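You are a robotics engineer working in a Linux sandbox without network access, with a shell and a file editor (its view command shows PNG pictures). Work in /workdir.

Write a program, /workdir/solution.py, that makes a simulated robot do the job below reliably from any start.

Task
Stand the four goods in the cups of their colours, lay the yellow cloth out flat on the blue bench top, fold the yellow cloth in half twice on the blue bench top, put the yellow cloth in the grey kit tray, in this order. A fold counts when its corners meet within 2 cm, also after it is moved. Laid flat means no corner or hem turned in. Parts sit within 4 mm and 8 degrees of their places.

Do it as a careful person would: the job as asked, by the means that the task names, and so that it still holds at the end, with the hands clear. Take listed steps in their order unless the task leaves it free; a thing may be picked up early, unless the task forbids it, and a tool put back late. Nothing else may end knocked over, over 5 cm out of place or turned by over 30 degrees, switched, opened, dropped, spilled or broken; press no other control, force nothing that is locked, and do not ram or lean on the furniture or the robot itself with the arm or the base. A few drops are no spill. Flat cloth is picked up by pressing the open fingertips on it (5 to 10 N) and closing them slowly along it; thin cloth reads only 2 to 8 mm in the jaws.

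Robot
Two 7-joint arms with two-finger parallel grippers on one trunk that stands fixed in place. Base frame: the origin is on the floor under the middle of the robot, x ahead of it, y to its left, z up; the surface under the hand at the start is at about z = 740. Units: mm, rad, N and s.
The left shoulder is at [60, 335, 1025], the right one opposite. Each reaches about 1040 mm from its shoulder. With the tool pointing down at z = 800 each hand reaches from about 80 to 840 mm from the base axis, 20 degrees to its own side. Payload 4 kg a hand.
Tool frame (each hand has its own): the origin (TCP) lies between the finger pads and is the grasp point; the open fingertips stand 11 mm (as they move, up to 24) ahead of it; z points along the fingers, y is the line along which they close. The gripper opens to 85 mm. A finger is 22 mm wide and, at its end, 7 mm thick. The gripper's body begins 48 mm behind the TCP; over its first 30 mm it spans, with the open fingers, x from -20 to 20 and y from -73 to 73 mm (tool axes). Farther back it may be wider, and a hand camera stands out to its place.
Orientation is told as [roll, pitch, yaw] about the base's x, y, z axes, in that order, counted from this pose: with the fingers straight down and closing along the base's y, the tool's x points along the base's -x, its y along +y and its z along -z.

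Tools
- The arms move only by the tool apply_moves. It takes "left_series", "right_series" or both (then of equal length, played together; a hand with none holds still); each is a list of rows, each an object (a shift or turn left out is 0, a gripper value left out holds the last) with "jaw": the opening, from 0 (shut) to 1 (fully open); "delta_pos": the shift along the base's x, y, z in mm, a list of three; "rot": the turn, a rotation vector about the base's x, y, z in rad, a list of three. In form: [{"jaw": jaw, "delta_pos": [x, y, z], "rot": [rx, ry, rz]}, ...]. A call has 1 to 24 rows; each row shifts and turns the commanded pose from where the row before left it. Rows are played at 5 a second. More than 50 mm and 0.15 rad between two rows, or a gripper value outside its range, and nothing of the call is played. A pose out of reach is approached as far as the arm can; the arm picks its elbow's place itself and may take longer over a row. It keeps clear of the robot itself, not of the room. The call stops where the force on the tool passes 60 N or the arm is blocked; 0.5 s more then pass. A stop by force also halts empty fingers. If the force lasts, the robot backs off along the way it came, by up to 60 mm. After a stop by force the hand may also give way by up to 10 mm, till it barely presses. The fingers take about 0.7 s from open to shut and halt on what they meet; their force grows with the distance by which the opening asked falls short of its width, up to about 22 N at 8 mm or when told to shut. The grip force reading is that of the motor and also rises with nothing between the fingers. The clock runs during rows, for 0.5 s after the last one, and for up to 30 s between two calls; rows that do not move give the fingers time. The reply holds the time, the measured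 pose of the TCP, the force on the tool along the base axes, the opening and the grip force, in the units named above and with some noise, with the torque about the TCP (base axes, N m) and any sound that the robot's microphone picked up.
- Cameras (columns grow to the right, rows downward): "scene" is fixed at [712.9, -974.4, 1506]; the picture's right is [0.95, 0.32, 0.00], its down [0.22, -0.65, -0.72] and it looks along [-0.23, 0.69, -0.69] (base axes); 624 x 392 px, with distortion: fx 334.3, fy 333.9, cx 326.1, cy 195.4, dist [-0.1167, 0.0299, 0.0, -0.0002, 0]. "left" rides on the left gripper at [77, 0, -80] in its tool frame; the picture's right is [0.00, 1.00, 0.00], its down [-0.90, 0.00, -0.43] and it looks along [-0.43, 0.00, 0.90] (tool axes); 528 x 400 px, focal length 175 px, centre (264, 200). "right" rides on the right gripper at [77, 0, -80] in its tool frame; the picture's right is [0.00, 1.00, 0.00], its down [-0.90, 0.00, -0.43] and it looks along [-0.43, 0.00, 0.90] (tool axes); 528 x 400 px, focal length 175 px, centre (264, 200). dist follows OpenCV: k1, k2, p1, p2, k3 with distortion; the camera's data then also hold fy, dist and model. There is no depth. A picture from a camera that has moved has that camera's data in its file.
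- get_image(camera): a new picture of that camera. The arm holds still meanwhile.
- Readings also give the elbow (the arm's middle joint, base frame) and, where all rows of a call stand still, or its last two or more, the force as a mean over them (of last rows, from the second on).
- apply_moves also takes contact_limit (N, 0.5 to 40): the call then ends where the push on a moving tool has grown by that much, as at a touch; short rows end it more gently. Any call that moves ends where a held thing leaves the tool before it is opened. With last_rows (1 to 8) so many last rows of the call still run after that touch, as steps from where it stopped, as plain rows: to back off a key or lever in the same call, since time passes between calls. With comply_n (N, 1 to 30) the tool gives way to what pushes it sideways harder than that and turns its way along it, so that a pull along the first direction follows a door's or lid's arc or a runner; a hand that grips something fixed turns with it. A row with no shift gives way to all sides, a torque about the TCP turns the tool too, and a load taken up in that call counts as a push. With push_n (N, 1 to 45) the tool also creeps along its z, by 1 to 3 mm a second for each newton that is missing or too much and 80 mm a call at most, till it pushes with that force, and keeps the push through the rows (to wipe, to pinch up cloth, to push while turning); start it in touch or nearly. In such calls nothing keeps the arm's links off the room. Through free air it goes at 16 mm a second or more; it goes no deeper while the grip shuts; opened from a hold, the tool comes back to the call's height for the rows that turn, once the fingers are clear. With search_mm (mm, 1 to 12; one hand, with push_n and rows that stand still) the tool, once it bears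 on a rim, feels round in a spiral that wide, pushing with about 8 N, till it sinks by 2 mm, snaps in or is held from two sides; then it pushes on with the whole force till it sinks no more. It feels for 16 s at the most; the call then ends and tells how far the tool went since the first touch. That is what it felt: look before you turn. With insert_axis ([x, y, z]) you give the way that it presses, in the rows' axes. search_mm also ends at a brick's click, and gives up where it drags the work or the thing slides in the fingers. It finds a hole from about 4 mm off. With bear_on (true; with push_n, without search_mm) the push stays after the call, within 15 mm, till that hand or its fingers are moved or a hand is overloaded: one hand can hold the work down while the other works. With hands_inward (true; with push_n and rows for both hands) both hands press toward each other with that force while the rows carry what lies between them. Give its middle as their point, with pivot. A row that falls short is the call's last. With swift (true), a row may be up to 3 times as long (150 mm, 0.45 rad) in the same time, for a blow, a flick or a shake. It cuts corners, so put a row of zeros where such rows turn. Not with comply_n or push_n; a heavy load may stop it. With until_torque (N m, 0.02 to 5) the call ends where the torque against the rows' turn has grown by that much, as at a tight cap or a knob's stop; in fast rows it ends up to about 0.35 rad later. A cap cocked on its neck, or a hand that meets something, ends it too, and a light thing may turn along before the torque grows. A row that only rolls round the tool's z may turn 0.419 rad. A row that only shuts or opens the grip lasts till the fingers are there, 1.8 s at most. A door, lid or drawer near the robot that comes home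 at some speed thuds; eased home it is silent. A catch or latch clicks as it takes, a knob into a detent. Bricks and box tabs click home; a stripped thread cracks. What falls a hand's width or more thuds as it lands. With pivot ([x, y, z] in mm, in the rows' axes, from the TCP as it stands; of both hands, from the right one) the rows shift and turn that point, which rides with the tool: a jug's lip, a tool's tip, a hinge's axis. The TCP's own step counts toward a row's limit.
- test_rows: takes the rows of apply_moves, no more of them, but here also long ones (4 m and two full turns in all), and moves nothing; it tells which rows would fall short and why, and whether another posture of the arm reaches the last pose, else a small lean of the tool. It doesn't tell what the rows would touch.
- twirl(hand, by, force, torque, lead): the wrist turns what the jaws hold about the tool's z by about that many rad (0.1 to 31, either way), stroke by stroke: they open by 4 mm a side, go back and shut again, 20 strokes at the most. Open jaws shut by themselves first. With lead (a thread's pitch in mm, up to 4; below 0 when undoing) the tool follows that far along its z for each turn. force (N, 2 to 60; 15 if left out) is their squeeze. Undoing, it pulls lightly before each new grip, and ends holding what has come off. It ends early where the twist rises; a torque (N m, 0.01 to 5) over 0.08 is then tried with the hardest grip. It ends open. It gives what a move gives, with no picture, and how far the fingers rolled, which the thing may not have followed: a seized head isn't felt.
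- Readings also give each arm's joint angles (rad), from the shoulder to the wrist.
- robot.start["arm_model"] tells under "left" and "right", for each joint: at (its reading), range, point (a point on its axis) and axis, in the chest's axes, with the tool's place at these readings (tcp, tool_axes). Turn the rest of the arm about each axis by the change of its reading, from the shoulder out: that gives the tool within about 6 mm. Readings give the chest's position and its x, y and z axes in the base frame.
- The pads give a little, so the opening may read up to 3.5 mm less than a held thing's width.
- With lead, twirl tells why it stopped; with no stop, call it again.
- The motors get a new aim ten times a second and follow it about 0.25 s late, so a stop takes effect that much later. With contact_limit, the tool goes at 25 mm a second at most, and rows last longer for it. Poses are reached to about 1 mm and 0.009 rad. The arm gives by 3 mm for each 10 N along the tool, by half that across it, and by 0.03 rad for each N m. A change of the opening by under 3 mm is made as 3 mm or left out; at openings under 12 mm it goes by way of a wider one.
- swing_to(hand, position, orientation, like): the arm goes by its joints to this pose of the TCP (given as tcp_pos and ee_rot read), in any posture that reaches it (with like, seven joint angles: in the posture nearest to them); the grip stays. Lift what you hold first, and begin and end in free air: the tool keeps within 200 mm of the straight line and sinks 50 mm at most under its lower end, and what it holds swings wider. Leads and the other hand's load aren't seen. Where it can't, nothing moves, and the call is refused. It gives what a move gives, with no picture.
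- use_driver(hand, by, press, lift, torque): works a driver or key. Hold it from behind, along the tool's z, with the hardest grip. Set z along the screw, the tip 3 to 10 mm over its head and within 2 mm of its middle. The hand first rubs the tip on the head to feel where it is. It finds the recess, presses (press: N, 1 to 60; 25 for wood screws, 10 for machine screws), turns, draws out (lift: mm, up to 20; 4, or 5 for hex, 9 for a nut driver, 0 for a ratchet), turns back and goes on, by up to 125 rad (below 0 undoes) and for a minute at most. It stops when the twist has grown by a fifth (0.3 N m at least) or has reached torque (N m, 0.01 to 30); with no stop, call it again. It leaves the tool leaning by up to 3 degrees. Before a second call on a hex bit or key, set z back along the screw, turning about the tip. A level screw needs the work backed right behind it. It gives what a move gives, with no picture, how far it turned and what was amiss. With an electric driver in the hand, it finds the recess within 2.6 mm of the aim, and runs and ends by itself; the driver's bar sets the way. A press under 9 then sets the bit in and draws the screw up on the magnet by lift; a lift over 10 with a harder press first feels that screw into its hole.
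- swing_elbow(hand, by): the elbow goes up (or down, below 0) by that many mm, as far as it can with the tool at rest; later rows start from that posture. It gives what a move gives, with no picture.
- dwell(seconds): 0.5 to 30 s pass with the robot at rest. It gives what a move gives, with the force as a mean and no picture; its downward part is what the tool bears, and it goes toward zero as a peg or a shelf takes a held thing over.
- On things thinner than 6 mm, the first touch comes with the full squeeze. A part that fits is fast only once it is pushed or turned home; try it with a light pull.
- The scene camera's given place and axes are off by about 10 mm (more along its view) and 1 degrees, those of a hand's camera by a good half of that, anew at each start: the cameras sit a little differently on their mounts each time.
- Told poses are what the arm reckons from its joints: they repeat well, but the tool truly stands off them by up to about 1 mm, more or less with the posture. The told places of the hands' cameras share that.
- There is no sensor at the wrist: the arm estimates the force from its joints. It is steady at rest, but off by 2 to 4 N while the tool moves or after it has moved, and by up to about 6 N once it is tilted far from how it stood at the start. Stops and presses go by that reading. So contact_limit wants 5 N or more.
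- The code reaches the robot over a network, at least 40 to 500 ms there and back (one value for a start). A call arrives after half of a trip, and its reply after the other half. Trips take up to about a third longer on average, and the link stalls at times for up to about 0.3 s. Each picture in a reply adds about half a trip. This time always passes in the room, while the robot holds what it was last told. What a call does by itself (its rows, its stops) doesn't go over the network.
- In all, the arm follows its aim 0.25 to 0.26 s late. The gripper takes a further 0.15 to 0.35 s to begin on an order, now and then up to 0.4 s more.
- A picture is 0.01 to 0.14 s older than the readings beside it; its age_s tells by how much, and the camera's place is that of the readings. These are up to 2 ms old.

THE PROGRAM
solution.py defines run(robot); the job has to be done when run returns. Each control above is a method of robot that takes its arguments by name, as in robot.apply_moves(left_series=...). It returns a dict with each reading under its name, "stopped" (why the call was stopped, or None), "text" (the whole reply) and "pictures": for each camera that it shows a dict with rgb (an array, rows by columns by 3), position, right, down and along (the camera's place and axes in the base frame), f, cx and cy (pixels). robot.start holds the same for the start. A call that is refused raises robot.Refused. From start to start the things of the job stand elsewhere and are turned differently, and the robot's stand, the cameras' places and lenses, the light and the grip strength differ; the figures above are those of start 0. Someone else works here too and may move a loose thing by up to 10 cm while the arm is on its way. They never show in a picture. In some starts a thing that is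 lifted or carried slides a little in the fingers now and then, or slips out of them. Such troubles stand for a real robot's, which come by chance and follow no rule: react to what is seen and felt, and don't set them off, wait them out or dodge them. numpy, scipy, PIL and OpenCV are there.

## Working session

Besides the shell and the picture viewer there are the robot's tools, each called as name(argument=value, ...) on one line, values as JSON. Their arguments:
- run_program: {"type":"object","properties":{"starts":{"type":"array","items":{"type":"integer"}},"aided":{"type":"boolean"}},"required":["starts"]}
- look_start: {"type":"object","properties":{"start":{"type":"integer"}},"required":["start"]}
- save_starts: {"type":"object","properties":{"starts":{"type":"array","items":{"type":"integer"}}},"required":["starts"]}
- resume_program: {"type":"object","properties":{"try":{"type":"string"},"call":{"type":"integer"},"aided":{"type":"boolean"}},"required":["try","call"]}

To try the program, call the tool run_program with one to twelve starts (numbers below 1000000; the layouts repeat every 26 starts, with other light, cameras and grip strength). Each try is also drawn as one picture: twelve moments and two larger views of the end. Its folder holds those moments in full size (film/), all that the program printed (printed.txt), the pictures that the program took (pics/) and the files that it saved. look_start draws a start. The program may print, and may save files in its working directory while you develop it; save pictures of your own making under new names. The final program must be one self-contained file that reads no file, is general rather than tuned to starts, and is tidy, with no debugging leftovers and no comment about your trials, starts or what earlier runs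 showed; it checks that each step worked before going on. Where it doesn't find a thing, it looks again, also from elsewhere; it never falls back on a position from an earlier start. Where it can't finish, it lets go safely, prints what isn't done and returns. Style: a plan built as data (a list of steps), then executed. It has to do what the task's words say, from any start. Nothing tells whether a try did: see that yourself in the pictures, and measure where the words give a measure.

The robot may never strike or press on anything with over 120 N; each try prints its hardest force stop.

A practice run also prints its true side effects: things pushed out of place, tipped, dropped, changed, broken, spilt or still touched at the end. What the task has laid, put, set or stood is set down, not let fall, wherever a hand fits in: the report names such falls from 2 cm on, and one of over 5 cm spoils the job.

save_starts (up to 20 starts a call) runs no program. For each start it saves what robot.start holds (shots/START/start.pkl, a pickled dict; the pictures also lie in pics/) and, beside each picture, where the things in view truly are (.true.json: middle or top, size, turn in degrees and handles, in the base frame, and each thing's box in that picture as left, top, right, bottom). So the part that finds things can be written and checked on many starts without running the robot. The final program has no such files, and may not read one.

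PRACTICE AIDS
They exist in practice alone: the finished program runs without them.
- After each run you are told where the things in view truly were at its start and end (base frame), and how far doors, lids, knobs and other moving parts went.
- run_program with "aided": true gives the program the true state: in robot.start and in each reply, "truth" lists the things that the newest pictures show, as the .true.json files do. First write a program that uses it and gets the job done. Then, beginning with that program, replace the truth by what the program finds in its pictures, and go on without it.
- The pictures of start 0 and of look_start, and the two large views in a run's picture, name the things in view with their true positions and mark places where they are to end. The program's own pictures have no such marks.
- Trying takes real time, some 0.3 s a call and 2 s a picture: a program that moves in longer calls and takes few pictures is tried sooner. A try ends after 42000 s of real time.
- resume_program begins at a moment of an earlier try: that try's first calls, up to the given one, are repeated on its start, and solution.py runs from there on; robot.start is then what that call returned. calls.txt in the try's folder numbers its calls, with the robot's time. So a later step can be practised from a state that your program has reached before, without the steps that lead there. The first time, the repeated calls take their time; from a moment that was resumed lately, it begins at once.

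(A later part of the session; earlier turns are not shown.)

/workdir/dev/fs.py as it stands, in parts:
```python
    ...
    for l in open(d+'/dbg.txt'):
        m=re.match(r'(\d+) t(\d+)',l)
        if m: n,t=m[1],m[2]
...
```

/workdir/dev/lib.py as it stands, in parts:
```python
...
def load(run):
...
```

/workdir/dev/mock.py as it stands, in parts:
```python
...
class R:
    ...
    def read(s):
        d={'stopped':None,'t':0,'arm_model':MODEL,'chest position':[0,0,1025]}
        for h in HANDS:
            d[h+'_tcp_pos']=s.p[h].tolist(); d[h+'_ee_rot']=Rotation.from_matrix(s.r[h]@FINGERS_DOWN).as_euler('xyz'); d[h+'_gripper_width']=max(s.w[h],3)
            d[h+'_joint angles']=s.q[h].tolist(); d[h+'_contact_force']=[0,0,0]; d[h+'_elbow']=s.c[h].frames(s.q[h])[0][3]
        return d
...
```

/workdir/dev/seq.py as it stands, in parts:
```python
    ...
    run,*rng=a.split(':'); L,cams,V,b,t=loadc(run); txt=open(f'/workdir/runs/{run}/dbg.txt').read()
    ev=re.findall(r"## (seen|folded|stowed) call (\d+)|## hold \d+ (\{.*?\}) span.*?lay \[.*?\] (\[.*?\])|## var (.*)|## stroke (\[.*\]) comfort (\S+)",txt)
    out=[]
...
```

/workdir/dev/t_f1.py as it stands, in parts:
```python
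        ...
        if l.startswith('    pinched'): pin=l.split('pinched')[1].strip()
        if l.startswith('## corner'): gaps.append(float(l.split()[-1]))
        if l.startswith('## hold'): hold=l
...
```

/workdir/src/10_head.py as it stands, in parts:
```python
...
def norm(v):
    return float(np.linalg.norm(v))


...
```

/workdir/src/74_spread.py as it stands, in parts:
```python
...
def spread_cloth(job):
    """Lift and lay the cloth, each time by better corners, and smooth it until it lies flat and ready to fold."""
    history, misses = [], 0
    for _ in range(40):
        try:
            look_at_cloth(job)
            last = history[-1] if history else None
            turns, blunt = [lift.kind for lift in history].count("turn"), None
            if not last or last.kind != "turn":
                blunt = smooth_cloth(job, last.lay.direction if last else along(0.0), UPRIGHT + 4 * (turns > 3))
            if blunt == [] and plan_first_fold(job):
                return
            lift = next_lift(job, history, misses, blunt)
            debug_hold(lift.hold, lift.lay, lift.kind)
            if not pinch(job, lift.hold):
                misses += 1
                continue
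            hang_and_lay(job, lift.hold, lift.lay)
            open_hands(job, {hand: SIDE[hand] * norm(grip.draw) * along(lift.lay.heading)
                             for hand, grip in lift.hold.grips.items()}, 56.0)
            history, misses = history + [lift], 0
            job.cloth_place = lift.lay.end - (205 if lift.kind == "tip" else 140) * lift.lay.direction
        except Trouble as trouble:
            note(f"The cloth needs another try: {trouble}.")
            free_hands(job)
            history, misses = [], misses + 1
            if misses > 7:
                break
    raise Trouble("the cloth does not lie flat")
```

```bash
cd /workdir && python3 -c "
from PIL import Image
im=Image.open('runs/097_start141/film.png'); print(im.size)
"; grep -h "## stowed" runs/079*/dbg.txt runs/097*/dbg.txt | sed 's/.*\]\] //' ; cat src/20_arms.py
```

```text
(1280, 1000)
[252, 13, 264, 5, 261, 255] open 0.31 top 785.00 err 264/264
[217, 272, 276, 115, 341, 104] open 0.40 top 793.00 err 341/340
[17, 5, 16, 12, 14, 18] open 0.26 top 764.00 err 18/18
[24, 11, 9, 9, 14, 19] open 0.27 top 770.00 err 24/23
[15, 8, 10, 2, 11, 13] open 0.19 top 772.00 err 15/15
[19, 4, 16, 17, 17, 14] open 0.27 top 763.00 err 19/19
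[18, 12, 10, 12, 18, 10] open 0.19 top 777.00 err 18/18
[14, 8, 8, 13, 7, 7] open 0.20 top 780.00 err 14/13
[8, 202, 29, 195, 209, 188] open 0.30 top 800.00 err 209/208
[4, 12, 10, 9, 8, 9] open 0.22 top 774.00 err 12/11
[3, 11, 20, 20, 12, 18] open 0.27 top 767.00 err 20/14
[34, 9, 19, 7, 26, 27] open 0.20 top 781.00 err 34/30
[38, 41, 18, 12, 17, 31] open 0.24 top 780.00 err 41/41
[9, 27, 9, 19, 26, 21] open 0.27 top 764.00 err 27/26
[17, 2, 31, 37, 17, 29] open 0.25 top 774.00 err 37/37
[12, 9, 9, 20, 11, 14] open 0.22 top 772.00 err 20/19
[6, 14, 17, 5, 12, 6] open 0.27 top 765.00 err 17/17
[19, 12, 29, 7, 29, 18] open 0.24 top 782.00 err 29/29
# ---------------------------------------------------------------- arms

FINGERS_DOWN = np.diag([-1.0, 1.0, -1.0])
JAW_MAX = 85.0
UPPER_ARM, FOREARM, WRIST_TO_TCP = 421.0, 314.0, 309.5
SHOULDER = {hand: np.array([60.0, 335.0 * SIDE[hand], 1025.0]) for hand in HANDS}

Pose = namedtuple("Pose", "pos rot jaw", defaults=(None, None, None))
Posture = namedtuple("Posture", "elbow wrist span bend roll")


def fingertip(opening):
    """How far the fingertips stand ahead of the TCP; they swing forward as they shut."""
    return np.sqrt(57.5 ** 2 - (opening / 2 - 5.5) ** 2) - 33.0


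def tool(yaw, pitch=0.0, lean=(0.0, 0.0)):
    """Tool axes: pitched about the closing line, turned by yaw, then leant so that the fingers
    point toward the level vector lean, by its length."""
    return turn([lean[1], -lean[0], 0.0]) @ turn(UP * yaw) @ turn([0.0, pitch, 0.0]) @ FINGERS_DOWN


def yaw_of(rot):
    return heading(rot[:, 1]) - np.pi / 2


def posture(hand, pos, rot):
    """Roughly how the arm stands at a pose, with the elbow up."""
    wrist = pos - WRIST_TO_TCP * rot[:, 2] - SHOULDER[hand]
    span = min(norm(wrist), UPPER_ARM + FOREARM - 1.0)
    out = unit(wrist)
    ahead = (span ** 2 + UPPER_ARM ** 2 - FOREARM ** 2) / (2 * span)
    elbow = ahead * out + np.sqrt(max(UPPER_ARM ** 2 - ahead ** 2, 0.0)) * unit(UP - out * out[2])
    forearm = unit(span * out - elbow)
    hinge = unit(np.cross(forearm, rot[:, 2]))
    roll = np.arctan2(-SIDE[hand] * hinge @ rot[:, 0], -hinge @ rot[:, 1])
    bend = np.arccos(np.clip(forearm @ rot[:, 2], -1, 1))
    return Posture(SHOULDER[hand] + elbow, SHOULDER[hand] + wrist, norm(wrist), float(bend), float(roll))


def ease(hand, pos, rot):
    """How far a pose lies inside the arm's comfortable range, in mm (below 0: outside it)."""
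    _, _, span, bend, roll = posture(hand, pos, rot)
    return min(722.0 - span, span - 275.0, 200 * (1.92 - bend), 200 * (bend - 0.3), 200 * (2.95 - abs(roll)))


def roll_room(hand, poses):
    """Like ease, for the wrist's roll on the way through several poses."""
    return 200 * (2.95 - np.abs(np.unwrap([posture(hand, pose.pos, pose.rot).roll for pose in poses])).max())


def arm_gap(poses):
    """Roughly the least distance between the two arms."""
    balls = []
    for hand, pose in poses.items():
        elbow, wrist = posture(hand, pose.pos, pose.rot)[:2]
        middles = np.r_[np.linspace(pose.pos - 60 * pose.rot[:, 2], wrist, 7), np.linspace(wrist, elbow, 8),
                        pose.pos + np.array([[75.0, 0, -87], [62, 0, -150]]) @ pose.rot.T]
        balls.append((middles, np.r_[60, 60, 60, 62, 66, 70, 70, [60] * 8, 36, 45]))
    (a, radii_a), (b, radii_b) = balls
    return float((np.linalg.norm(a[:, None] - b, axis=2) - radii_a[:, None] - radii_b).min())


def drawn_in(hand, pose):
    """The pose moved level toward the shoulder as far as the arm's length requires."""
    wrist = pose.pos - WRIST_TO_TCP * pose.rot[:, 2] - SHOULDER[hand]
    excess = norm(wrist[:2]) - np.sqrt(max(728.0 ** 2 - wrist[2] ** 2, 0.0))
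    return pose._replace(pos=pose.pos - max(excess, 0.0) * unit(at(wrist, 0.0)))


class Chain:
    """One arm's joints. It follows a path with the least joint motion, so its elbow wanders."""

    def __init__(self, model, chest):
        self.at, self.ranges, self.points, self.axes, self.tcp = (np.array(model[key], float)
                                                                  for key in ("at", "range", "point", "axis", "tcp"))
        self.chest = np.array(chest, float)

    def frames(self, joints):
        """A point on each joint's axis, these axes, and the TCP."""
        rot, shift, points, axes = np.eye(3), self.chest, [], []
        for point, axis, own in zip(self.points, self.axes, turn(self.axes * (joints - self.at)[:, None])):
            points.append(rot @ point + shift)
            axes.append(rot @ axis)
            rot = rot @ own
            shift = points[-1] - rot @ point
        return np.array(points), np.array(axes), rot @ self.tcp + shift

    def after(self, joints, row):
        """The joints after a row."""
        for _ in range(3):
            points, axes, tcp = self.frames(joints)
            jacobian = np.c_[np.cross(axes, tcp - points) / 1000, axes]
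            twist = np.r_[np.divide(row["delta_pos"], 1000), row["rot"]] / 3
            joints = joints + jacobian @ np.linalg.solve(jacobian.T @ jacobian + 1e-5 * np.eye(6), twist)
        return joints

    def strays(self, joints, wall):
        """Whether the elbow should be brought back to its highest place: near the side wall, a joint's end or a straight wrist,
        or when it has swung far, the hand is in free air and the upper arm would not then stand upright."""
        points, _, tcp = self.frames(joints)
        elbow, out = points[3] - points[1], unit(points[5] - points[1])
        aside = elbow - (elbow @ out) * out
        top = unit(UP - out * out[2])
        highest, swivel = elbow - aside + norm(aside) * top, np.arccos(np.clip(unit(aside) @ top, -1, 1))
        if points[3][1] > wall - 85 and elbow[1] > highest[1] + 20:
            return True
        if (np.abs(self.ranges - joints[:, None]).min() < 0.1 or joints[5] < 0.35) and swivel > 0.15:
            return True
        return swivel > 0.35 and norm(aside) > 90 and tcp[2] > BENCH_Z + 85 and highest[:2] @ unit(out[:2]) > 110


class Arms:
    """Moves the hands along straight legs between absolute poses and keeps the latest readings."""

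    def __init__(self, robot):
        self.robot = robot
        self.state = robot.start
        self.chains = {hand: Chain(self.state["arm_model"][hand], self.state["chest position"]) for hand in HANDS}
        self.side_wall, self.cramped = np.inf, set()

    def pos(self, hand):
        return np.array(self.state[hand + "_tcp_pos"], float)

    def rot(self, hand):
        return Rotation.from_euler("xyz", self.state[hand + "_ee_rot"]).as_matrix() @ FINGERS_DOWN

    def opening(self, hand):
        return float(self.state[hand + "_gripper_width"])

    def tip(self, hand):
        return self.pos(hand) + self.rot(hand)[:, 2] * fingertip(self.opening(hand))

    def force(self, hand):
        return np.array(self.state.get(hand + "_mean force", self.state[hand + "_contact_force"]), float)

    def call(self, control, **arguments):
        try:
            self.state = getattr(self.robot, control)(**arguments)
        except self.robot.Refused as refusal:
            raise Trouble(f"{control} was refused: {refusal}") from refusal
        return self.state

    @staticmethod
    def _turns(hand, start, goal, joint):
        """Split a change of orientation into a roll about the tool's axis, taken the way round that
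        the last joint allows from its present angle, and a tilt."""
        tilt = np.cross(start.rot[:, 2], goal.rot[:, 2])
        tilt = unit(tilt) * np.arctan2(norm(tilt), start.rot[:, 2] @ goal.rot[:, 2])
        rest = start.rot.T @ turn(-tilt) @ goal.rot
        roll = np.arctan2(rest[1, 0], rest[0, 0])
        if abs(roll) > 0.7:
            change = posture(hand, goal.pos, goal.rot).roll - joint
            roll += 2 * np.pi * np.round((SIDE[hand] * change - roll) / (2 * np.pi))
        return roll, tilt

    def trace(self, legs):
        """The poses, row by row, of legs given as dicts: hand -> Pose, 'step' (mm a row), 'rows' (at least)."""
        hands = [hand for hand in HANDS if any(hand in leg for leg in legs)]
        path = {hand: [Pose(self.pos(hand), self.rot(hand))] for hand in hands}
        joints = {hand: self.state[hand + "_joint angles"][6] for hand in hands}
        for leg in legs:
            count, changes = leg.get("rows", 1), {}
            for hand in hands:
                start, goal = path[hand][-1], leg.get(hand, Pose())
                goal = Pose(start.pos if goal.pos is None else np.asarray(goal.pos, float),
                            start.rot if goal.rot is None else goal.rot, goal.jaw)
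                roll, tilt = self._turns(hand, start, goal, joints[hand])
                changes[hand] = start, goal, roll, tilt
                count = max(count, int(np.ceil(norm(goal.pos - start.pos) / leg.get("step", 48.0))),
                            int(np.ceil(np.hypot(roll, norm(tilt)) / 0.145)))
            for count in itertools.count(count):
                rows = {hand: [drawn_in(hand, Pose(start.pos + share * (goal.pos - start.pos),
                                                   turn(share * tilt) @ start.rot @ turn(UP * share * roll), goal.jaw))
                               for share in np.arange(1, count + 1) / count]
                        for hand, (start, goal, roll, tilt) in changes.items()}
                if all(norm(a.pos - b.pos) < 49.5 for h in hands for a, b in zip(path[h][-1:] + rows[h], rows[h])):
                    break
            for hand in hands:
                path[hand] += rows[hand]
                joints[hand] = np.unwrap([joints[hand]] + [posture(hand, pose.pos, pose.rot).roll for pose in rows[hand]])[-1]
        return path

    def _steady_rows(self, hand, rows, least):
        """How many of the rows, and at least so many, can be played before the elbow strays."""
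        joints = np.array(self.state[hand + "_joint angles"], float)
        for count, row in enumerate(rows):
            if count >= least and self.chains[hand].strays(joints, self.side_wall):
                return count
            joints = self.chains[hand].after(joints, row)
        return len(rows)

    def move(self, *legs, **options):
        """Play the legs, and raise the elbows on the way where they stray. Returns why the robot stopped
        or fell short, or None."""
        series = {}
        for hand, poses in self.trace(legs).items():
            rows = series[hand] = []
            for before, after in zip(poses, poses[1:]):
                rows.append({"delta_pos": (after.pos - before.pos).tolist(),
                             "rot": Rotation.from_matrix(after.rot @ before.rot.T).as_rotvec().tolist()})
                if after.jaw is not None:
                    rows[-1]["jaw"] = float(np.clip(after.jaw / JAW_MAX, 0.0, 1.0))
        least = dict.fromkeys(series, 24 if options else 1)
        while total := len(next(iter(series.values()))):
            size = int(np.ceil(total / np.ceil(total / 24)))
            steady = {hand: self._steady_rows(hand, rows[:size], least[hand]) for hand, rows in series.items()}
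            count = min(steady.values())
            reply = self.call("apply_moves", **{hand + "_series": rows[:count] for hand, rows in series.items()}, **options)
            short = [key for key in reply if "out of reach" in key]
            self.cramped |= {hand for hand in series if any(hand in key for key in short) or reply[hand + "_joint angles"][5] < 0
                             or "blocked" in (reply["stopped"] or "")}
            if reply["stopped"] or short:
                return reply["stopped"] or short[0]
            for hand in series:
                if steady[hand] < min(size, count + 3):
                    if self.call("swing_elbow", hand=hand, by=200.0)["stopped"]:
                        return self.state["stopped"]
                    least[hand] = 2 if norm(np.subtract(self.state[hand + "_elbow"], reply[hand + "_elbow"])) > 10 else 8
                series[hand] = series[hand][count:]
        return None
```

View /workdir/runs/097_start141/film.png

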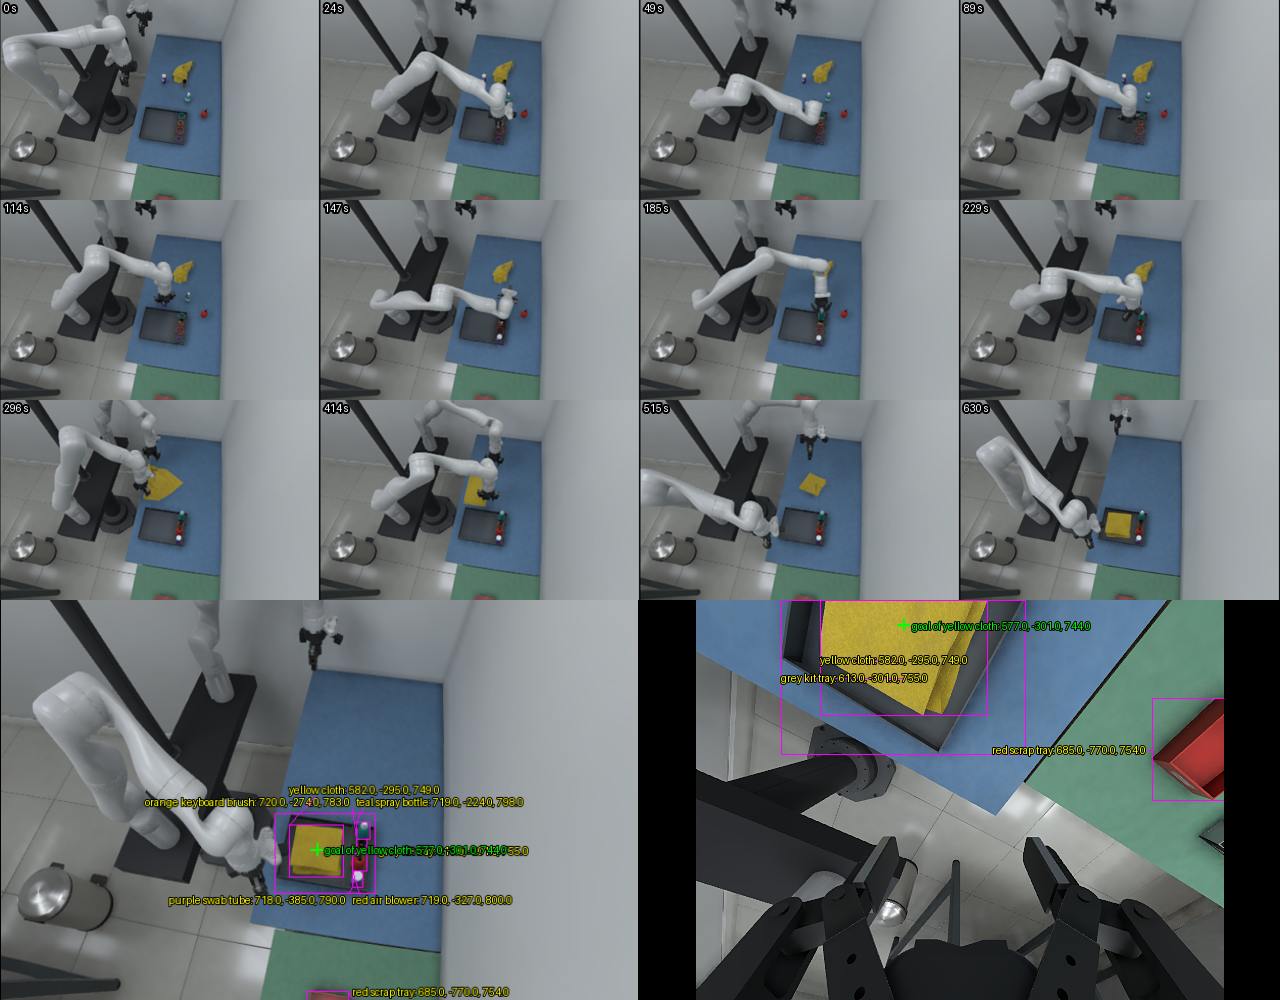

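```bash
cd /workdir && cat > dev/t_f3.py <<'E'
# usage: t_f3.py NNN : fold 2, mean far pair (moves) and mean near pair, in the sheet's frame
import sys,re,glob,numpy as np,itertools
for d in sorted(glob.glob(f'/workdir/runs/{sys.argv[1]}_start*')):
    S={}; pins=[]
    for l in open(d+'/dbg.txt'):
        if l.startswith('    pinched'): pins.append(l.split('[')[1].split(']')[0])
        m=re.match(r'## res (\w+) call (\d+) rel (\[\[.*\]\]) jaws (\S+) (\S+) tip \[(.*?)\]',l)
        if m:
            tip=np.array(m[6].split(),float); k=m[1]
            if k=='under': S={}; pins=[]
            if k=='down' and 'down' in S: k='down2'
            S[k]=(np.array(eval(m[3]),float)+tip,tip)
        m=re.match(r'## folded call (\d+) (\[\[.*\]\]) ',l)
        if m and 'down2' in S:
            S['end']=(np.array(eval(m[2]),float),None)
            c=S['fed'][0]; i=np.argsort(c[:,0]); a=(c[i[2:]].mean(0)-c[i[:2]].mean(0))[:2]; a/=np.linalg.norm(a); R=np.array([[a[0],a[1],0],[-a[1],a[0],0],[0,0,1]]); o=c[i[2:]].mean(0); o[2]=740
            f=lambda v,n=3:'('+' '.join('%3d'%x for x in np.round(R@v)[:n])+')'
            s=''
            for k in ('taken','pinched'):
                c=S[k][0]; i=np.argsort(c[:,0]); s+=f' {k[0]}'+f(c[i[2:]].mean(0)-o,2)
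            s+=' injaw'+f(c[i[:2]].mean(0)-S['pinched'][1])
            for k in ('down','down2'):
                c=S[k][0]; s+=f' {k}: far'+f(c[:2].mean(0)-o,2)+(' near'+f(c[2:].mean(0)-o) if k=='down' else '')
            c=S['end'][0]; s+=' tip'+f(S['down'][1]-o)+' all'+f(c.mean(0)-o,2)
            print(d.split('_start')[1],m[1],s,','.join(pins)); S={}
E
python3 dev/t_f3.py 097; grep -h "fed \|present" runs/097_start135/dbg.txt | grep -v "##"
```

```text
131 313  t(  0   0) p( -2   4) injaw(-33 -26  -1) down: far(  2   5) near( 32   6  22) down2: far(  3   5) tip( -7  22  14) all( 17   1) 1.9
131 648  t(  0   0) p(  0   1) injaw( -6 -17  12) down: far(  4   1) near(  4   2  25) down2: far(  4   1) tip( -2  19  13) all(  6  -1) 2.8
132 473  t(  0   0) p( -2   5) injaw( -4 -27  20) down: far(  1   4) near(  0  -6  34) down2: far(  0   3) tip( -4  21  15) all( -4 -15) 2.0
133 318  t(  0   0) p( -1   3) injaw( -1 -16  12) down: far( -1   3) near(-10  -2  26) down2: far(  2   6) tip(-10  13  14) all(  0   0) 0.0,3.2
134 503  t(  0   0) p(  0   0) injaw( -5 -11   7) down: far(  2  -2) near( -6   3  21) down2: far(  9  23) tip(-11  14  14) all(  2   9) 2.0
135 448  t(  0   0) p(  0   0) injaw(-12 -20  12) down: far(  2   0) near(  2   2  26) down2: far( 16  28) tip( -8  19  14) all(  9  11) 2.4
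135 630  t(  0   0) p(  0   0) injaw( -4 -23  17) down: far(  1  -1) near( -4  -3  30) down2: far(  5   5) tip( -7  18  13) all(  4  -1) 2.4
138 256  t(  0   0) p(  0   0) injaw(-17 -12   4) down: far( 10   5) near(  9   1  16) down2: far( 10   5) tip( -4  16  12) all(  8   1) 2.3
139 290  t(  0   0) p(  0   0) injaw(-10 -22  14) down: far(  4  -1) near(  3  -4  28) down2: far(  4  -1) tip( -8  17  13) all(  2 -14) 2.0
139 520  t(  0   0) p( -4   6) injaw( -1 -26  20) down: far( -1   7) near( -3 -12  34) down2: far( -1   7) tip( -3  15  14) all( -1  -6) 2.0
141 304  t(  0   0) p( -2   4) injaw( -6 -19  12) down: far( -1   4) near( -2   1  25) down2: far( -2   3) tip(-10  20  13) all( -2   0) 2.1
142 335  t(  0   0) p(  0   0) injaw( -9 -21  13) down: far(  1   0) near(  0   0  26) down2: far(  1   0) tip(-10  19  13) all(  6  -4) 2.0
    present 1.20 [ -50.01 -156.74] 15.00
    present -0.03 [-30.14   1.15] 15.00
    present -0.03 [ 2.46 -0.25] 15.00
    fed 16.54 14.87 [ 1.56 -3.76]
    present 1.17 [ -50.57 -153.75] 15.00
    present -0.03 [-30.65   3.66] 15.00
    present -0.03 [ 1.29 -0.9 ] 15.00
    fed 17.71 18.04 [ 4.49 -6.71]
    present -1.55 [-281.7   102.99] 15.00
    present -0.00 [-31.67   2.96] 15.00
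    present -0.00 [1.15 0.85] 15.00
    fed 17.85 14.34 [-0.74  4.56]
```

```bash
cd /workdir && python3 - <<'E'
import pickle
L=pickle.load(open('runs/096_start122/log.pkl','rb'))
for e in L[::-1]:
    t=[t for t in e[1].get('truth') or [] if 'own_corners' in t]
    if t: print(t[0]); break
print([ (i,e[0]) for i,e in enumerate(L)])
E
cat dev/rr.sh dev/vk.sh exp/l2.py exp/s3.py exp/state.py dev/mkstate.py dev/lib.py dev/show.py dev/build.sh
```

```text
{'name': 'yellow cloth', 'centre': [375.0, -297.0, 750.0], 'corners': [[457.0, -372.0, 758.0], [445.0, -211.0, 745.0], [299.0, -218.0, 751.0], [300.0, -375.0, 750.0]], 'top_z': 767.0, 'own_corners': [[307.0, -230.0, 764.0], [310.0, -221.0, 747.0], [299.0, -218.0, 751.0], [309.0, -227.0, 754.0]], 'lies_open': 0.27}
[(0, 'start'), (1, 'apply_moves'), (2, 'apply_moves'), (3, 'get_image'), (4, 'apply_moves'), (5, 'get_image'), (6, 'apply_moves'), (7, 'get_image'), (8, 'apply_moves'), (9, 'get_image'), (10, 'apply_moves'), (11, 'get_image'), (12, 'apply_moves'), (13, 'get_image'), (14, 'apply_moves'), (15, 'get_image'), (16, 'apply_moves'), (17, 'get_image'), (18, 'apply_moves'), (19, 'get_image'), (20, 'apply_moves'), (21, 'apply_moves'), (22, 'apply_moves'), (23, 'apply_moves'), (24, 'apply_moves'), (25, 'apply_moves'), (26, 'get_image')]
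#!/bin/bash
# summary + pictures of a resumed fold run: rr.sh NNN [cols] [scale]
cd /workdir; d=$(ls -d runs/$1_start*); grep -E "^##|pinched|  fed|size\?|block|stopped in.*force" $d/dbg.txt | grep -v "state of" | cut -c1-190
n=$(grep -E "^## (res|folded|stowed)" $d/dbg.txt | sed -E 's/.*call ([0-9]+).*/\1/' | tr '\n' ' ')
python3 dev/show.py ${2:-4} ${3:-0.7} $(basename $d) $n
#!/bin/bash
cd /workdir; echo "V = {**dict(place=[380.0, 230.0], crease=[0.26, 0.96]), **dict($1)}" > exp/var.py; dev/build.sh exp/dbg.py exp/state.py exp/var.py ${2:-exp/k1.py}
VAR.update(V)
_EXTRA = dict(cloth_place=np.array([330.0, 0.0]), missed_folds=0, crease=np.array([1.0, 0.0]), load=None, upset=set(), overhang=False)
def experiment(job):
    open_hands(job, dict.fromkeys(HANDS, 28 * along(0.0)), 50.0)
    job.go({hand: Pose(job.arms.pos(hand) + [0, SIDE[hand] * 50, 50.0]) for hand in HANDS})
    look_at_cloth(job, "folded")
    fold_again(job); stow_cloth(job)
PLAN[:] = [Step('exp', experiment, free_hands, 0, 1)]
VAR.update(V)
_EXTRA = dict(cloth_place=np.array([379.0, -295.0]), missed_folds=0, crease=np.array([1.0, 0.0]), load=None, upset=set(), overhang=False)
def aim(cam, target, best=None):
    opts = []
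    for flip in (0, 1):
        d = unit(target - cam); yaw = heading(d) + flip * np.pi
        for pitch in np.arange(-1.5, 1.5, 0.02):
            rot = tool(yaw, pitch); look = rot @ unit([-0.43, 0, 0.9])
            if look @ d > 0.9995:
                p = Pose(cam - rot @ np.array([77.0, 0, -80]), rot, JAW_MAX); opts.append((ease('left', p.pos, p.rot), p))
    return max(opts, key=lambda o: o[0])
def experiment(job):
    a = job.arms; rot = a.rot('right'); way, slope = heading(rot[:, 2]), slant(job.pose('right')); yaw = -np.pi / 4
    end = a.tip('right')[:2] - 215 * along(yaw) - V.get('ahead', 0) * along(yaw)
    note('way', way, slope, end)
    if V.get('watch'):
        e, p = aim(np.array([560.0, 10.0, 875.0]), np.array([390.0, -310.0, 840.0])); note('watch', e, clearance(job, [p]))
        job.go({'left': p._replace(pos=p.pos + 60 * UP)}, {'left': p}, {})
    legs = [{'right': aslant(at(end + back * along(yaw), TRAY_FLOOR_Z + h), 0.0, way + np.pi / 2 - roll, way, np.interp(h, (30, 205), (0.6, slope))), 'step': 25} for back, h, roll in V.get('way', DESCENT)]
    if V.get('watch'):
        for leg in legs:
            job.go(leg); job.look('left'); note('res step call', len(_LOG) - 1)
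        job.go({'left': PARKED['left']})
    else: job.go(*legs, {})
    leave_corner(job, 28.0)
    job.go({"right": legs[0]["right"]._replace(jaw=None)})
    job.cloth = Outline(job.tray.point(CLOTH_BAY, 0) + 50 * circle(16))
    stow_cloth(job)
PLAN[:] = [Step('exp', experiment, free_hands, 0, 1)]
_STATES = [{'run': '079_start122', 'cams': {'left': {'mount': [-0.09511000000000573, -34.35695, -104.01984000000002], 'fix': [-5.198108583772024, 0.6098092014139281, 6.403372480115808, -0.0005796092765849805, -0.0004321172735360773, -0.002100262222001954, 0.0001219529301810902], 'gain': [0.936170220375061, 0.9430894255638123, 0.8819875717163086]}, 'right': {'mount': [-0.3422600000000455, -35.681129999999975, -105.50472], 'fix': [-2.900555743156446, 2.19991516193375, -2.7272827985356476, -0.0033095994840488968, 0.002464372342315695, 0.002624011087431621, 0.002156598339697318], 'gain': [1.0352941751480103, 1.0086956024169922, 0.9281045794487]}}, 'bench': [216.37625534782325, 794.7531137049807, -555.6445602845076, 542.9231588306926], 'tray': [415.0, -295.0, 0.0]}]

def _resume(self, robot):
    self.robot, self.arms, self.views = robot, Arms(robot), []
    if 'left_tcp_pos' not in robot.start: self.arms.call('dwell', seconds=0.5)
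    def gap(s):
        return sum(norm(Camera(pics[h], self.arms.pos(h)).mount - s['cams'][h]['mount']) for h in pics)
    pics = {h: robot.get_image(camera=h)['pictures'][h] for h in HANDS} if len(_STATES) > 1 else {}
    s = min(_STATES, key=gap); note('state of', s['run'], [round(gap(s), 2) for s in _STATES])
    self.cameras = {}
    for h in HANDS:
        self.cameras[h] = Camera.__new__(Camera); vars(self.cameras[h]).update({k: np.array(x, np.float32 if k == 'gain' else float) for k, x in s['cams'][h].items()})
    self.bench, self.tray = Bench(*s['bench']), Tray(*s['tray'])
    self.goods, self.seated, self.lost, self.heap = {}, set(GOODS), set(), np.zeros((0, 3))
    set_tray(self, self.tray)
    for k, x in globals().get('_EXTRA', {}).items(): setattr(self, k, x)
Job.__init__ = _resume
# usage: mkstate.py RUN... -> exp/state.py (job state for resume_program; chosen by matching the wrist camera's lens)
import sys; sys.path.insert(0,'/workdir/dev'); from lib import *
S=[]
for run in sys.argv[1:]:
    L,cams,V,b,t=loadc(run)
    v=[v for v in V if v.hand=='right'][-1] if any(v.hand=='right' for v in V) else None
    tr=[thing(v.truth,'kit tray') for v in V if thing(v.truth,'kit tray')]
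    if tr: t=Tray(tr[-1]['centre'][0],tr[-1]['centre'][1],np.radians(tr[-1]['yaw']+90))
    S.append(dict(run=run,cams={h:{k:np.asarray(x).tolist() for k,x in vars(c).items()} for h,c in cams.items()},bench=list(map(float,b)),tray=list(map(float,t))))
open('/workdir/exp/state.py','w').write(f'_STATES = {S!r}\n'+'''
def _resume(self, robot):
    self.robot, self.arms, self.views = robot, Arms(robot), []
    if 'left_tcp_pos' not in robot.start: self.arms.call('dwell', seconds=0.5)
    def gap(s):
        return sum(norm(Camera(pics[h], self.arms.pos(h)).mount - s['cams'][h]['mount']) for h in pics)
    pics = {h: robot.get_image(camera=h)['pictures'][h] for h in HANDS} if len(_STATES) > 1 else {}
    s = min(_STATES, key=gap); note('state of', s['run'], [round(gap(s), 2) for s in _STATES])
    self.cameras = {}
    for h in HANDS:
        self.cameras[h] = Camera.__new__(Camera); vars(self.cameras[h]).update({k: np.array(x, np.float32 if k == 'gain' else float) for k, x in s['cams'][h].items()})
    self.bench, self.tray = Bench(*s['bench']), Tray(*s['tray'])
    self.goods, self.seated, self.lost, self.heap = {}, set(GOODS), set(), np.zeros((0, 3))
    set_tray(self, self.tray)
    for k, x in globals().get('_EXTRA', {}).items(): setattr(self, k, x)
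Job.__init__ = _resume
''')
import glob,pickle,sys,time,os
os.environ.setdefault('OMP_NUM_THREADS','1'); os.environ.setdefault('OPENBLAS_NUM_THREADS','1')
exec(compile('\n\n'.join(open(f).read() for f in sorted(glob.glob('/workdir/src/*.py'))),'sol','exec'))
def debug(*a):
    if os.environ.get("D"): print("   ",*a)
VAR = dict(slide=6.0, bitel=20.0, gap=13.0, inset=18.0, flopz=0.0, closest=256.0, leftz=4.0, rest=-15.0, pushes=(7.0, 11.0, 15.0), bite=23.0, slack=1.0, splay=0.7, flop=40.0, trip=5.0, lee=8.0, pics=False)
def unevenness(o): return max((1-o.spread)/0.035,(CLOTH-o.sides.min())/12,o.corner_gaps.max()/10,o.raggedness/8)
np.set_printoptions(precision=2,suppress=True,linewidth=200)
def load(run):
    L=pickle.load(open(f'/workdir/runs/{run}/log.pkl','rb')); st=L[0][1]; cams={}; V=[]
    for h in HANDS:
        if os.path.exists(f'/workdir/runs/{run}/job.pkl'):
            cams[h]=Camera.__new__(Camera); vars(cams[h]).update(pickle.load(open(f'/workdir/runs/{run}/job.pkl','rb'))['cams'][h])
        else: cams[h]=Camera(st['pictures'][h],np.array(st[h+'_tcp_pos'])); cams[h].balance(st['pictures'][h])
    last=None
    for i,e in enumerate(L):
        r=e[1]
        if 'left_tcp_pos' in r: last=r
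        for h in HANDS:
            if h in r.get('pictures',{}) and last:
                v=View(h,cams[h],r['pictures'][h],last[h+'_tcp_pos']); v.i=i; v.state=last; v.truth=r.get('truth'); V.append(v)
    return L,cams,V
def thing(T,n,key='centre'):
    for t in T or []:
        if n in t['name'] and key in t: return t
def bgr(v): return np.clip(v.rgb[:,:,::-1]*255,0,255).astype('uint8').copy()
def tile(ims,cols,out='/workdir/view/a.png',sc=1):
    ims=[cv2.resize(i,None,fx=sc,fy=sc,interpolation=cv2.INTER_AREA if sc<1 else cv2.INTER_CUBIC) for i in ims]
    h=max(i.shape[0] for i in ims); w=max(i.shape[1] for i in ims)
    ims=[cv2.copyMakeBorder(i,0,h-i.shape[0],0,w-i.shape[1],0) for i in ims]
    while len(ims)%cols: ims.append(np.zeros_like(ims[0]))
    cv2.imwrite(out,np.vstack([np.hstack(ims[i:i+cols]) for i in range(0,len(ims),cols)]))
_cal={}
def loadc(run):
    L,cams,V=load(run); f=f'/workdir/runs/{run}/fix.pkl'
    if os.path.exists(f'/workdir/runs/{run}/job.pkl'):
        j=pickle.load(open(f'/workdir/runs/{run}/job.pkl','rb')); return L,cams,V,Bench(*j['bench']),Tray(*j['tray'])
    if not os.path.exists(f):
        k=next((i for i in range(2,len(V)-7) if [v.hand for v in V[i:i+8]]==['left','right']*4),None)
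        b,t,a=calibrate(V[k:k+8],cams); pickle.dump(({h:cams[h].fix for h in cams},tuple(b),tuple(t)),open(f,'wb'))
    fx,b,t=pickle.load(open(f,'rb'))
    for h in cams: cams[h].fix=fx[h]
    return L,cams,V,Bench(*b),Tray(*t)
def topview(v,c=None,half=230,cell=1.0,z=743,marks=True):
    t=thing(v.truth,'cloth')
    if c is None: c=np.array(t['centre'][:2])
    g=np.arange(half,-half,-cell); G=np.stack(np.meshgrid(g,g,indexing='ij'),-1)+c
    im=cv2.remap(bgr(v),v.project(at(G,z)).astype('float32'),None,cv2.INTER_CUBIC)
    if t and marks:
        for k,p in enumerate(t['own_corners']):
            q=v.on_level(v.project(np.array(p)),z); px=((c+half-q)/cell)[::-1].astype(int)
            cv2.circle(im,tuple(map(int,px)),4,(0,0,255) if p[2]<748 else (255,0,255),1); cv2.putText(im,str(k),(int(px[0])+5,int(px[1])-5),0,0.4,(0,0,0),1)
    return im
def draw_outline(im,o,c,half=230,frame=True):
    px=lambda q:tuple(int(round(x)) for x in (c+half-q)[::-1])
    for p in o.points[::2]: cv2.circle(im,px(p),0,(0,0,0),-1)
    for k in o.corners: cv2.circle(im,px(o.points[k]),6,(255,255,255),1)
    if frame:
        for k in range(4): cv2.line(im,px(o.frame[k-1]),px(o.frame[k]),(0,255,0),1)
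def draw_grips(im,grips,c,half=230):
    for h,g in grips.items():
        a=along(g.yaw); n=across(a)
        for s in (-1,1):
            q=np.array([g.xy+a*u+n*s*(g.opening/2+w) for u,w in ((-11,0),(11,0),(11,7),(-11,7))])
            cv2.polylines(im,[np.round((c+half-q)[:,::-1]).astype(np.int32)],True,(0,0,255) if h=='right' else (255,0,0),2)
# usage: show.py run cols scale i1 i2 ...  (call numbers of get_image)
import sys; sys.path.insert(0,'/workdir/dev'); from lib import *
ims=[]
cols,sc=int(sys.argv[1]),float(sys.argv[2])
for a in sys.argv[3:]:
    if '_' in a: L,cams,V=load(a); run=a; continue
    for v in V:
        if v.i==int(a):
            im=bgr(v); cv2.putText(im,f'{run} #{v.i} {v.hand}',(4,14),0,0.5,(255,255,255),1); ims.append(im)
tile(ims,cols,sc=sc)
#!/bin/bash
# usage: build.sh [extra files inserted before the hook]
cd /workdir; (for f in src/*.py "$@" dev/hook.py; do cat $f; echo; echo; done) > solution.py; python3 -m py_compile solution.py
```

```bash
cd /workdir && cat > dev/st.py <<'E'
# usage: st.py NNN : action sequence per start from dbg.txt alone (true lies_open after each; {close-up bluntness})
import sys,re,glob,numpy as np
for d in sorted(glob.glob(f'/workdir/runs/{sys.argv[1]}_start*')):
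    s=''; act='S'; t=0
    for l in open(d+'/dbg.txt'):
        m=re.match(r'(\d+) t(\d+)',l)
        if m: t=m[2]
        m=re.match(r'## (seen|folded|stowed) call (\d+) .* open (\S+)',l)
        if m:
            s+=f" {act}{float(m[3])*100:.0f}" if m[1]=='seen' else f" {m[1][0].upper()}@{t}"; act='-'
        elif l.startswith('## hold'):
            k=l.split()[-4]; act={'turn':'U','tip':'T','length':'L','edge':'D' if 'drag' in l else 'E'}.get(k,k)
        elif l.startswith('## stroke'): w=eval(re.match(r'## stroke (\[.*\]) comfort',l)[1]); act='w' if len(w)==2 else 'b' if len(w[0])==3 else 'g'
        elif l.startswith('## corner'): s+='{%.0f}'%float(l.split()[-1])
        elif l.startswith('    pinched'):
            j=eval(re.search(r'\[.*?\]',l)[0])
            if min(j)<=0.7 or max(j)>=18: s+=' '+act+'x'
        elif 'another try' in l: s+=' !'+l.split(': ',1)[1][:22].replace(' ','_')
    print(d.split('_start')[1],s.replace('}{',','))
E
python3 dev/st.py 097
```

```text
130  !it_slid_in_the_fingers !stopped_in_row_3_(righ !stopped_in_row_7_(righ !stopped_in_row_5_(righ S24 T61 L52 E78 w81 Ex E80 w81 D92 w98 w99{1,2,4,2} F@675 -28 -28 -28 T31 L29 E28 L21 E21 T27 L22 E21 L22 E22 T20 T23 T32 L31 E60 E89 w97
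131  S23 T35 L54 E95 w99{1,3,2,2} F@327 -x -x -x -50 F@523 -27 -27 T24 L37 T23 T40 L41 E33 L38 Ex E42 E83 E91 w97{8} g98{4,2,11} g98{11} b98{11} g98{11,-0} D91 w95 w97{4,2,10} g97{9} b98{9} g97{9,1} U75 E94 w99{6} g100{3,0,3,4} F@1157 F@1263 S@1391
132  !stopped_in_row_3_(righ S19 T30 L34 T20 T20 T37 L34 E64 L44 E36 T37 T34 L47 E64 E85 w92 g92 b88{5} g86{3,3,3} g87{9} b89{14} g91{8} w94 w97{5} g97{4,2,1,4} F@828 F@935 S@1046 -20 -20 T11 T15 T29 T23 T24 T35 L37 E81 w92 w94 w94 w93{4,4,8} g93{8}
133  S24 T48 L51 E79 L61 E91 w97 w98{0,4,1,3} F@434 -x F@560 S@665 -24 -24 T18 T14 T23 T28 T31 L28 E32 L33 E68 E81 w95 w97{9} g97{9} b97{9} g97{9,-1,-0,3} U74 E94 w97{2,-0,10} g97{9} b97{10} g97{10,1} U70 E93 w94 w96 w96 w99{10} g99{10} b99{10} g99{10,-1,3,-1} U75
134  !stopped_in_row_5_(righ S22 T33 L36 E43 L39 E68 T53 L49 E73 L42 E43 T39 T37 L27 T35 T37 L55 E78 w82 L45 E66 T57 T53 L58 E85 w91 w99{4,3,2,2} F@985 F@1096 -28 -28 T25 T24 T47 !stopped_in_row_4_(righ L24 T27 T32 L44 E79 w90 w96
135  S20 T42 L47 E65 E92 g97{3,1,10} g98{9} b97 g97{-0} U76 E93 w97 w98{2} g98{2,2} U76 E95 w99{3,1,10} g99{10} b99{10} g99{11,2} U76 E98 w100{2,11} g100{10} b100{4,2,0} F@753 F@856 -28 -28 T22 T23 T32 L48 E85 E91 w91 w96 g98{9} b98{9} g98{8,-1,2,1} F@1142 F@1241 S@1346
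136  S19 T37 L48 E64 E94 w97{6} g97{2,2,1,5} g97{5} b97{5} F@380 -x -x -x -50 -x -x -x -47 -47 -47 T28 L48 T41 L47 Ex E46 E43 L60 E77 w81 D91 w98 w97{1,0,2,4} F@1028 -53 -52 -52 E46 T35 L28 T38 L46 E49
137  !stopped_in_row_3_(righ !stopped_in_row_4_(righ !it_slid_in_the_fingers !it_slid_in_the_fingers !it_slid_in_the_fingers !it_slid_in_the_fingers !it_slid_in_the_fingers !it_slid_in_the_fingers !it_slid_in_the_fingers !it_slid_in_the_fingers !it_slid_in_the_fingers S19 T42 L37 T46 L58 E68 T38 T42 L35 T34 T45 L53 Tx T52 T33 T38 L43 T45 T39 L42 T31 T26 L29 E55 L63 Tx T63 T32 T33 L43 T41 T37
138  S22 T26 T47 L47 E95 w99{3,5,0,2} F@344 F@442 S@550 -25 -25 T38 L34 E45 T35 L35 E42 L34 E45 T32 T37 !stopped_in_row_4_(righ L24 T23 T23 L43 E71 E82 E88 D87 w94 w97{0} g97 b97 g97{-0,10} g97{10} b97{6} g97{6} U73 E91 w98 w97{1} g98{0,0} U74
139  !stopped_in_row_4_(righ S19 T42 L49 E65 E89 w98{7} g98{7} b98{2,2,7} g100{4,-0} F@445 F@568 S@685 -22 -22 T20 T41 L46 E82 w96 w97{-0,6} g97 b98{6} g98{6,3,4} F@986 F@1109 -27 -27 T24 T34 L31 E67 E90 w96 w98 g98 b98 g96{-8,1,4}
141  !it_slid_in_the_fingers S18 T37 L59 E75 E92 w98 g99{3,1,3,1} F@419 F@518 S@623
142  S22 T42 L48 E83 w92 w93 w94{10} g94{9} b94{5,1,5,12} g94{0} w99{4,1,3,2} F@482 F@594 S@709 -24 -24 T25 T20 T36 T45 Lx L44 L33 E50 L42 E64 T34 T48 !the_cloth_slipped_out_ L28 T34 L45 E78 E87 w96 w95 w95{2,1,6} g98{9} b98{8} g98{7,5} F@1358
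```

```bash
cd /workdir && cat > dev/t_f4.py <<'E'
# grip offsets from the true middle of each side (+ = toward the far half) against the result
import sys,re,glob,numpy as np
rows=[]
for run in sys.argv[1:]:
  for d in sorted(glob.glob(f'/workdir/runs/{run}_start*')):
    flat=None; hold=None; prev=''
    for l in open(d+'/dbg.txt'):
        if l.startswith('## hold'): hold=l
        if l.startswith('    pinched'): pin=prev
        prev=l
        m=re.match(r'## (seen|folded) call (\d+) (\[\[.*\]\]) (\[.*?\]) open (\S+)',l)
        if not m: continue
        c=np.array(eval(m[3]),float); o=float(m[5])
        if m[1]=='seen': flat=c if o>0.9 else None; continue
        if flat is None or 'drag' not in hold: continue
        g=eval(re.search(r'\{.*\}',hold)[0],{'np':np})
        pairs=[(0,1),(2,3)] if np.linalg.norm(c[0]-c[1])<100 else [(1,2),(3,0)]
        pairs.sort(key=lambda p:-c[p[0],1])
        for h,p in zip(('left','right'),pairs):
            lo,up=sorted(p,key=lambda k:-flat[k,0]); e=(flat[lo]-flat[up])[:2]; n=np.linalg.norm(e); e/=n
            mm=re.search(h[0]+r'(\[.*?\]) w(\S+) F(\[.*?\])',pin); tcp=np.array(eval(mm[1]))
            mid=(flat[lo]+flat[up])[:2]/2
            rows.append((-(c[up]-c[lo])[0],(np.array(g[h][:2])-mid)@e,(tcp[:2]-mid)@e,n,flat[lo,2]-740,flat[up,2]-740,float(mm[2]),g[h][3],run+d.split('_start')[1]+h[0]))
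        flat=None
rows.sort()
for r in rows:
    if abs(r[0])>7: print(*['%.1f'%x for x in r[:-1]],r[-1])
A=np.array([r[:-1] for r in rows]); ok=abs(A[:,0])<=7
print(len(A),'good',ok.sum(),A[ok].mean(0).round(1),A[ok].std(0).round(1)); print(np.sort(A[ok,1]).round(0))
E
python3 dev/t_f4.py 055 079 097
```

```text
-30.0 -5.5 -6.1 311.3 6.0 7.0 2.1 38.0 055114l
-27.0 -3.5 -1.0 315.4 3.0 1.0 2.9 58.0 055100l
-26.0 -6.6 -7.3 312.5 1.0 1.0 3.0 38.0 097136l
-21.0 -7.0 -6.4 315.7 1.0 1.0 3.2 38.0 097133r
-20.0 -5.8 -6.2 314.6 1.0 1.0 3.2 38.0 097138l
-19.0 -8.8 -8.6 315.0 1.0 1.0 3.4 38.0 097136r
-18.0 -3.2 -0.2 312.0 2.0 1.0 2.4 38.0 097134r
-15.0 -2.3 -0.8 310.8 3.0 2.0 9.6 58.0 079121l
-14.0 -7.7 -6.2 303.0 7.0 13.0 3.2 58.0 079121r
-11.0 -2.3 -1.9 309.1 2.0 4.0 2.8 38.0 097130r
-10.0 -5.7 -5.5 309.1 1.0 1.0 3.0 38.0 079126r
-10.0 -0.9 0.2 313.8 7.0 2.0 3.5 58.0 079121l
8.0 -3.4 -1.7 316.0 3.0 4.0 3.6 38.0 055106l
8.0 -2.5 0.2 307.1 1.0 1.0 2.9 38.0 097138r
15.0 -3.1 -1.7 314.6 1.0 5.0 1.7 38.0 079122l
15.0 6.2 6.7 303.6 1.0 2.0 2.4 38.0 097139r
110 good 94 [  1.   -2.1  -0.7 311.5   4.4   3.4   3.1  41. ] [2.8 2.2 2.2 3.6 3.9 3.7 0.9 7.1]
[-8. -7. -7. -7. -6. -6. -6. -5. -5. -5. -5. -4. -4. -4. -4. -4. -4. -4.
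 -4. -4. -4. -3. -3. -3. -3. -3. -3. -3. -3. -3. -3. -3. -3. -3. -3. -3.
 -3. -3. -3. -3. -3. -3. -3. -2. -2. -2. -2. -2. -2. -2. -2. -2. -2. -2.
 -2. -2. -2. -2. -2. -2. -2. -2. -1. -1. -1. -1. -1. -1. -1. -1. -1. -1.
 -1. -1. -1. -0. -0. -0. -0. -0.  0.  0.  0.  0.  1.  1.  1.  1.  1.  2.
  3.  3.  4.  4.]
```

```bash
cd /workdir && python3 - <<'E'
import pickle,glob,re
for d in sorted(glob.glob('runs/097_start*')+glob.glob('runs/079_start*')):
    j=pickle.load(open(d+'/job.pkl','rb')); L=open(d+'/dbg.txt').read().split('\n'); s=[]
    on=False
    for i,l in enumerate(L):
        if l.startswith('## res taken'): on=True
        if l.startswith('## Done') or l.startswith('## Could') or l.startswith('## folded'): on=False
        if l.startswith('    pinched') and (on or '079' in d and 'l[' in L[i-1] and 'r[' not in L[i-1] and any('present' in x for x in L[i-25:i])):
            m=re.search(r"'push_n': (\S+)\} l(\[.*?\]) w(\S+) F(\[.*?\])",L[i-1]); s.append('%.0f%s w%s F%s'%(float(m[1]),m[2] if not s else '',m[3],m[4].replace(' ','')))
    print(d[5:],round(j['bench'][0]),round(j['bench'][3]),' | '.join(s[:7]))
E
grep -n "^36[0-3] " runs/097_start130/dbg.txt | cut -c1-250
```

```text
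079_start117 366 494 
079_start118 365 543 7[388, 136, 766] w2.4 F[-1,0,5] | 7 w2.0 F[2,1,6]
079_start119 315 543 7[341, 232, 766] w0.0 F[0,1,7] | 7 w0.0 F[-2,0,11] | 7 w0.0 F[0,0,8] | 7 w0.0 F[0,1,6] | 7 w0.0 F[0,0,6] | 7 w0.0 F[0,-1,5]
079_start120 217 543 7[247, 332, 771] w1.6 F[0,1,7] | 7 w1.6 F[3,-3,8]
079_start121 316 493 7[345, 230, 769] w1.6 F[-1,0,3] | 7 w2.6 F[-1,1,7]
079_start122 216 543 7[250, 328, 771] w2.3 F[1,4,10]
079_start123 416 494 7[441, 130, 766] w2.0 F[2,3,6]
079_start124 315 494 7[344, 232, 770] w2.6 F[2,4,8] | 7 w2.6 F[0,0,10]
079_start125 416 544 7[439, 152, 766] w2.4 F[-3,3,8] | 7 w2.4 F[1,5,8]
079_start126 365 594 7[387, 201, 766] w1.9 F[-1,2,8]
079_start127 215 544 7[246, 328, 768] w0.0 F[0,0,9] | 7 w0.0 F[0,-1,6] | 7 w0.0 F[0,0,4] | 7 w0.0 F[1,2,9] | 7 w0.0 F[1,2,10] | 7 w0.0 F[1,0,8]
079_start140 215 543 7[245, 352, 771] w1.6 F[1,5,10] | 7 w2.1 F[2,4,11]
097_start130 267 494 7[286, 297, 770] w2.0 F[1,1,8]
097_start131 417 544 7[433, 166, 767] w0.0 F[0,2,6] | 11 w0.0 F[1,4,11] | 16 w0.0 F[-1,4,16] | 7 w1.9 F[-1,2,9] | 8 w2.8 F[0,-2,12]
097_start132 315 546 8[336, 243, 768] w2.0 F[2,2,7]
097_start133 366 490 7[378, 127, 766] w0.0 F[0,-1,5] | 13 w3.2 F[-2,3,13]
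097_start134 367 494 7[389, 128, 767] w2.0 F[0,0,7]
097_start135 418 493 8[442, 127, 767] w2.4 F[-1,3,9] | 9 w2.4 F[-2,3,9]
097_start136 266 542 9[286, 295, 767] w0.0 F[1,0,4] | 13 w0.0 F[2,2,16] | 16 w0.0 F[2,5,15] | 8 w0.0 F[2,1,4] | 14 w0.0 F[2,2,16] | 16 w0.0 F[2,4,15]
097_start137 417 642 
097_start138 366 540 8[382, 172, 766] w2.3 F[0,2,7]
097_start139 266 494 7[291, 298, 768] w2.0 F[0,3,8] | 7 w2.0 F[1,2,10]
097_start141 415 544 10[442, 165, 768] w2.1 F[1,4,10]
097_start142 318 644 7[344, 267, 770] w2.0 F[2,0,7]
518:360 t763.9 mv6 {'push_n': 7.4} l[286, 297, 770] w2.0 F[1, 1, 8] e257 
521:361 get_image {'camera': 'left'}
522:362 t768.7 mv16  l[406, 262, 874] w0.0 F[-1, 1, 1] e311 r[372, 134, 866] w2.4 F[-2, -1, 2] e-220 stopped in row 16 (left hand): the held thing left the tool; the commanded pose is now the measured one
524:363 t770.9 mv3  l[406, 262, 902] w44.4 F[-2, 0, 1] e311 
```

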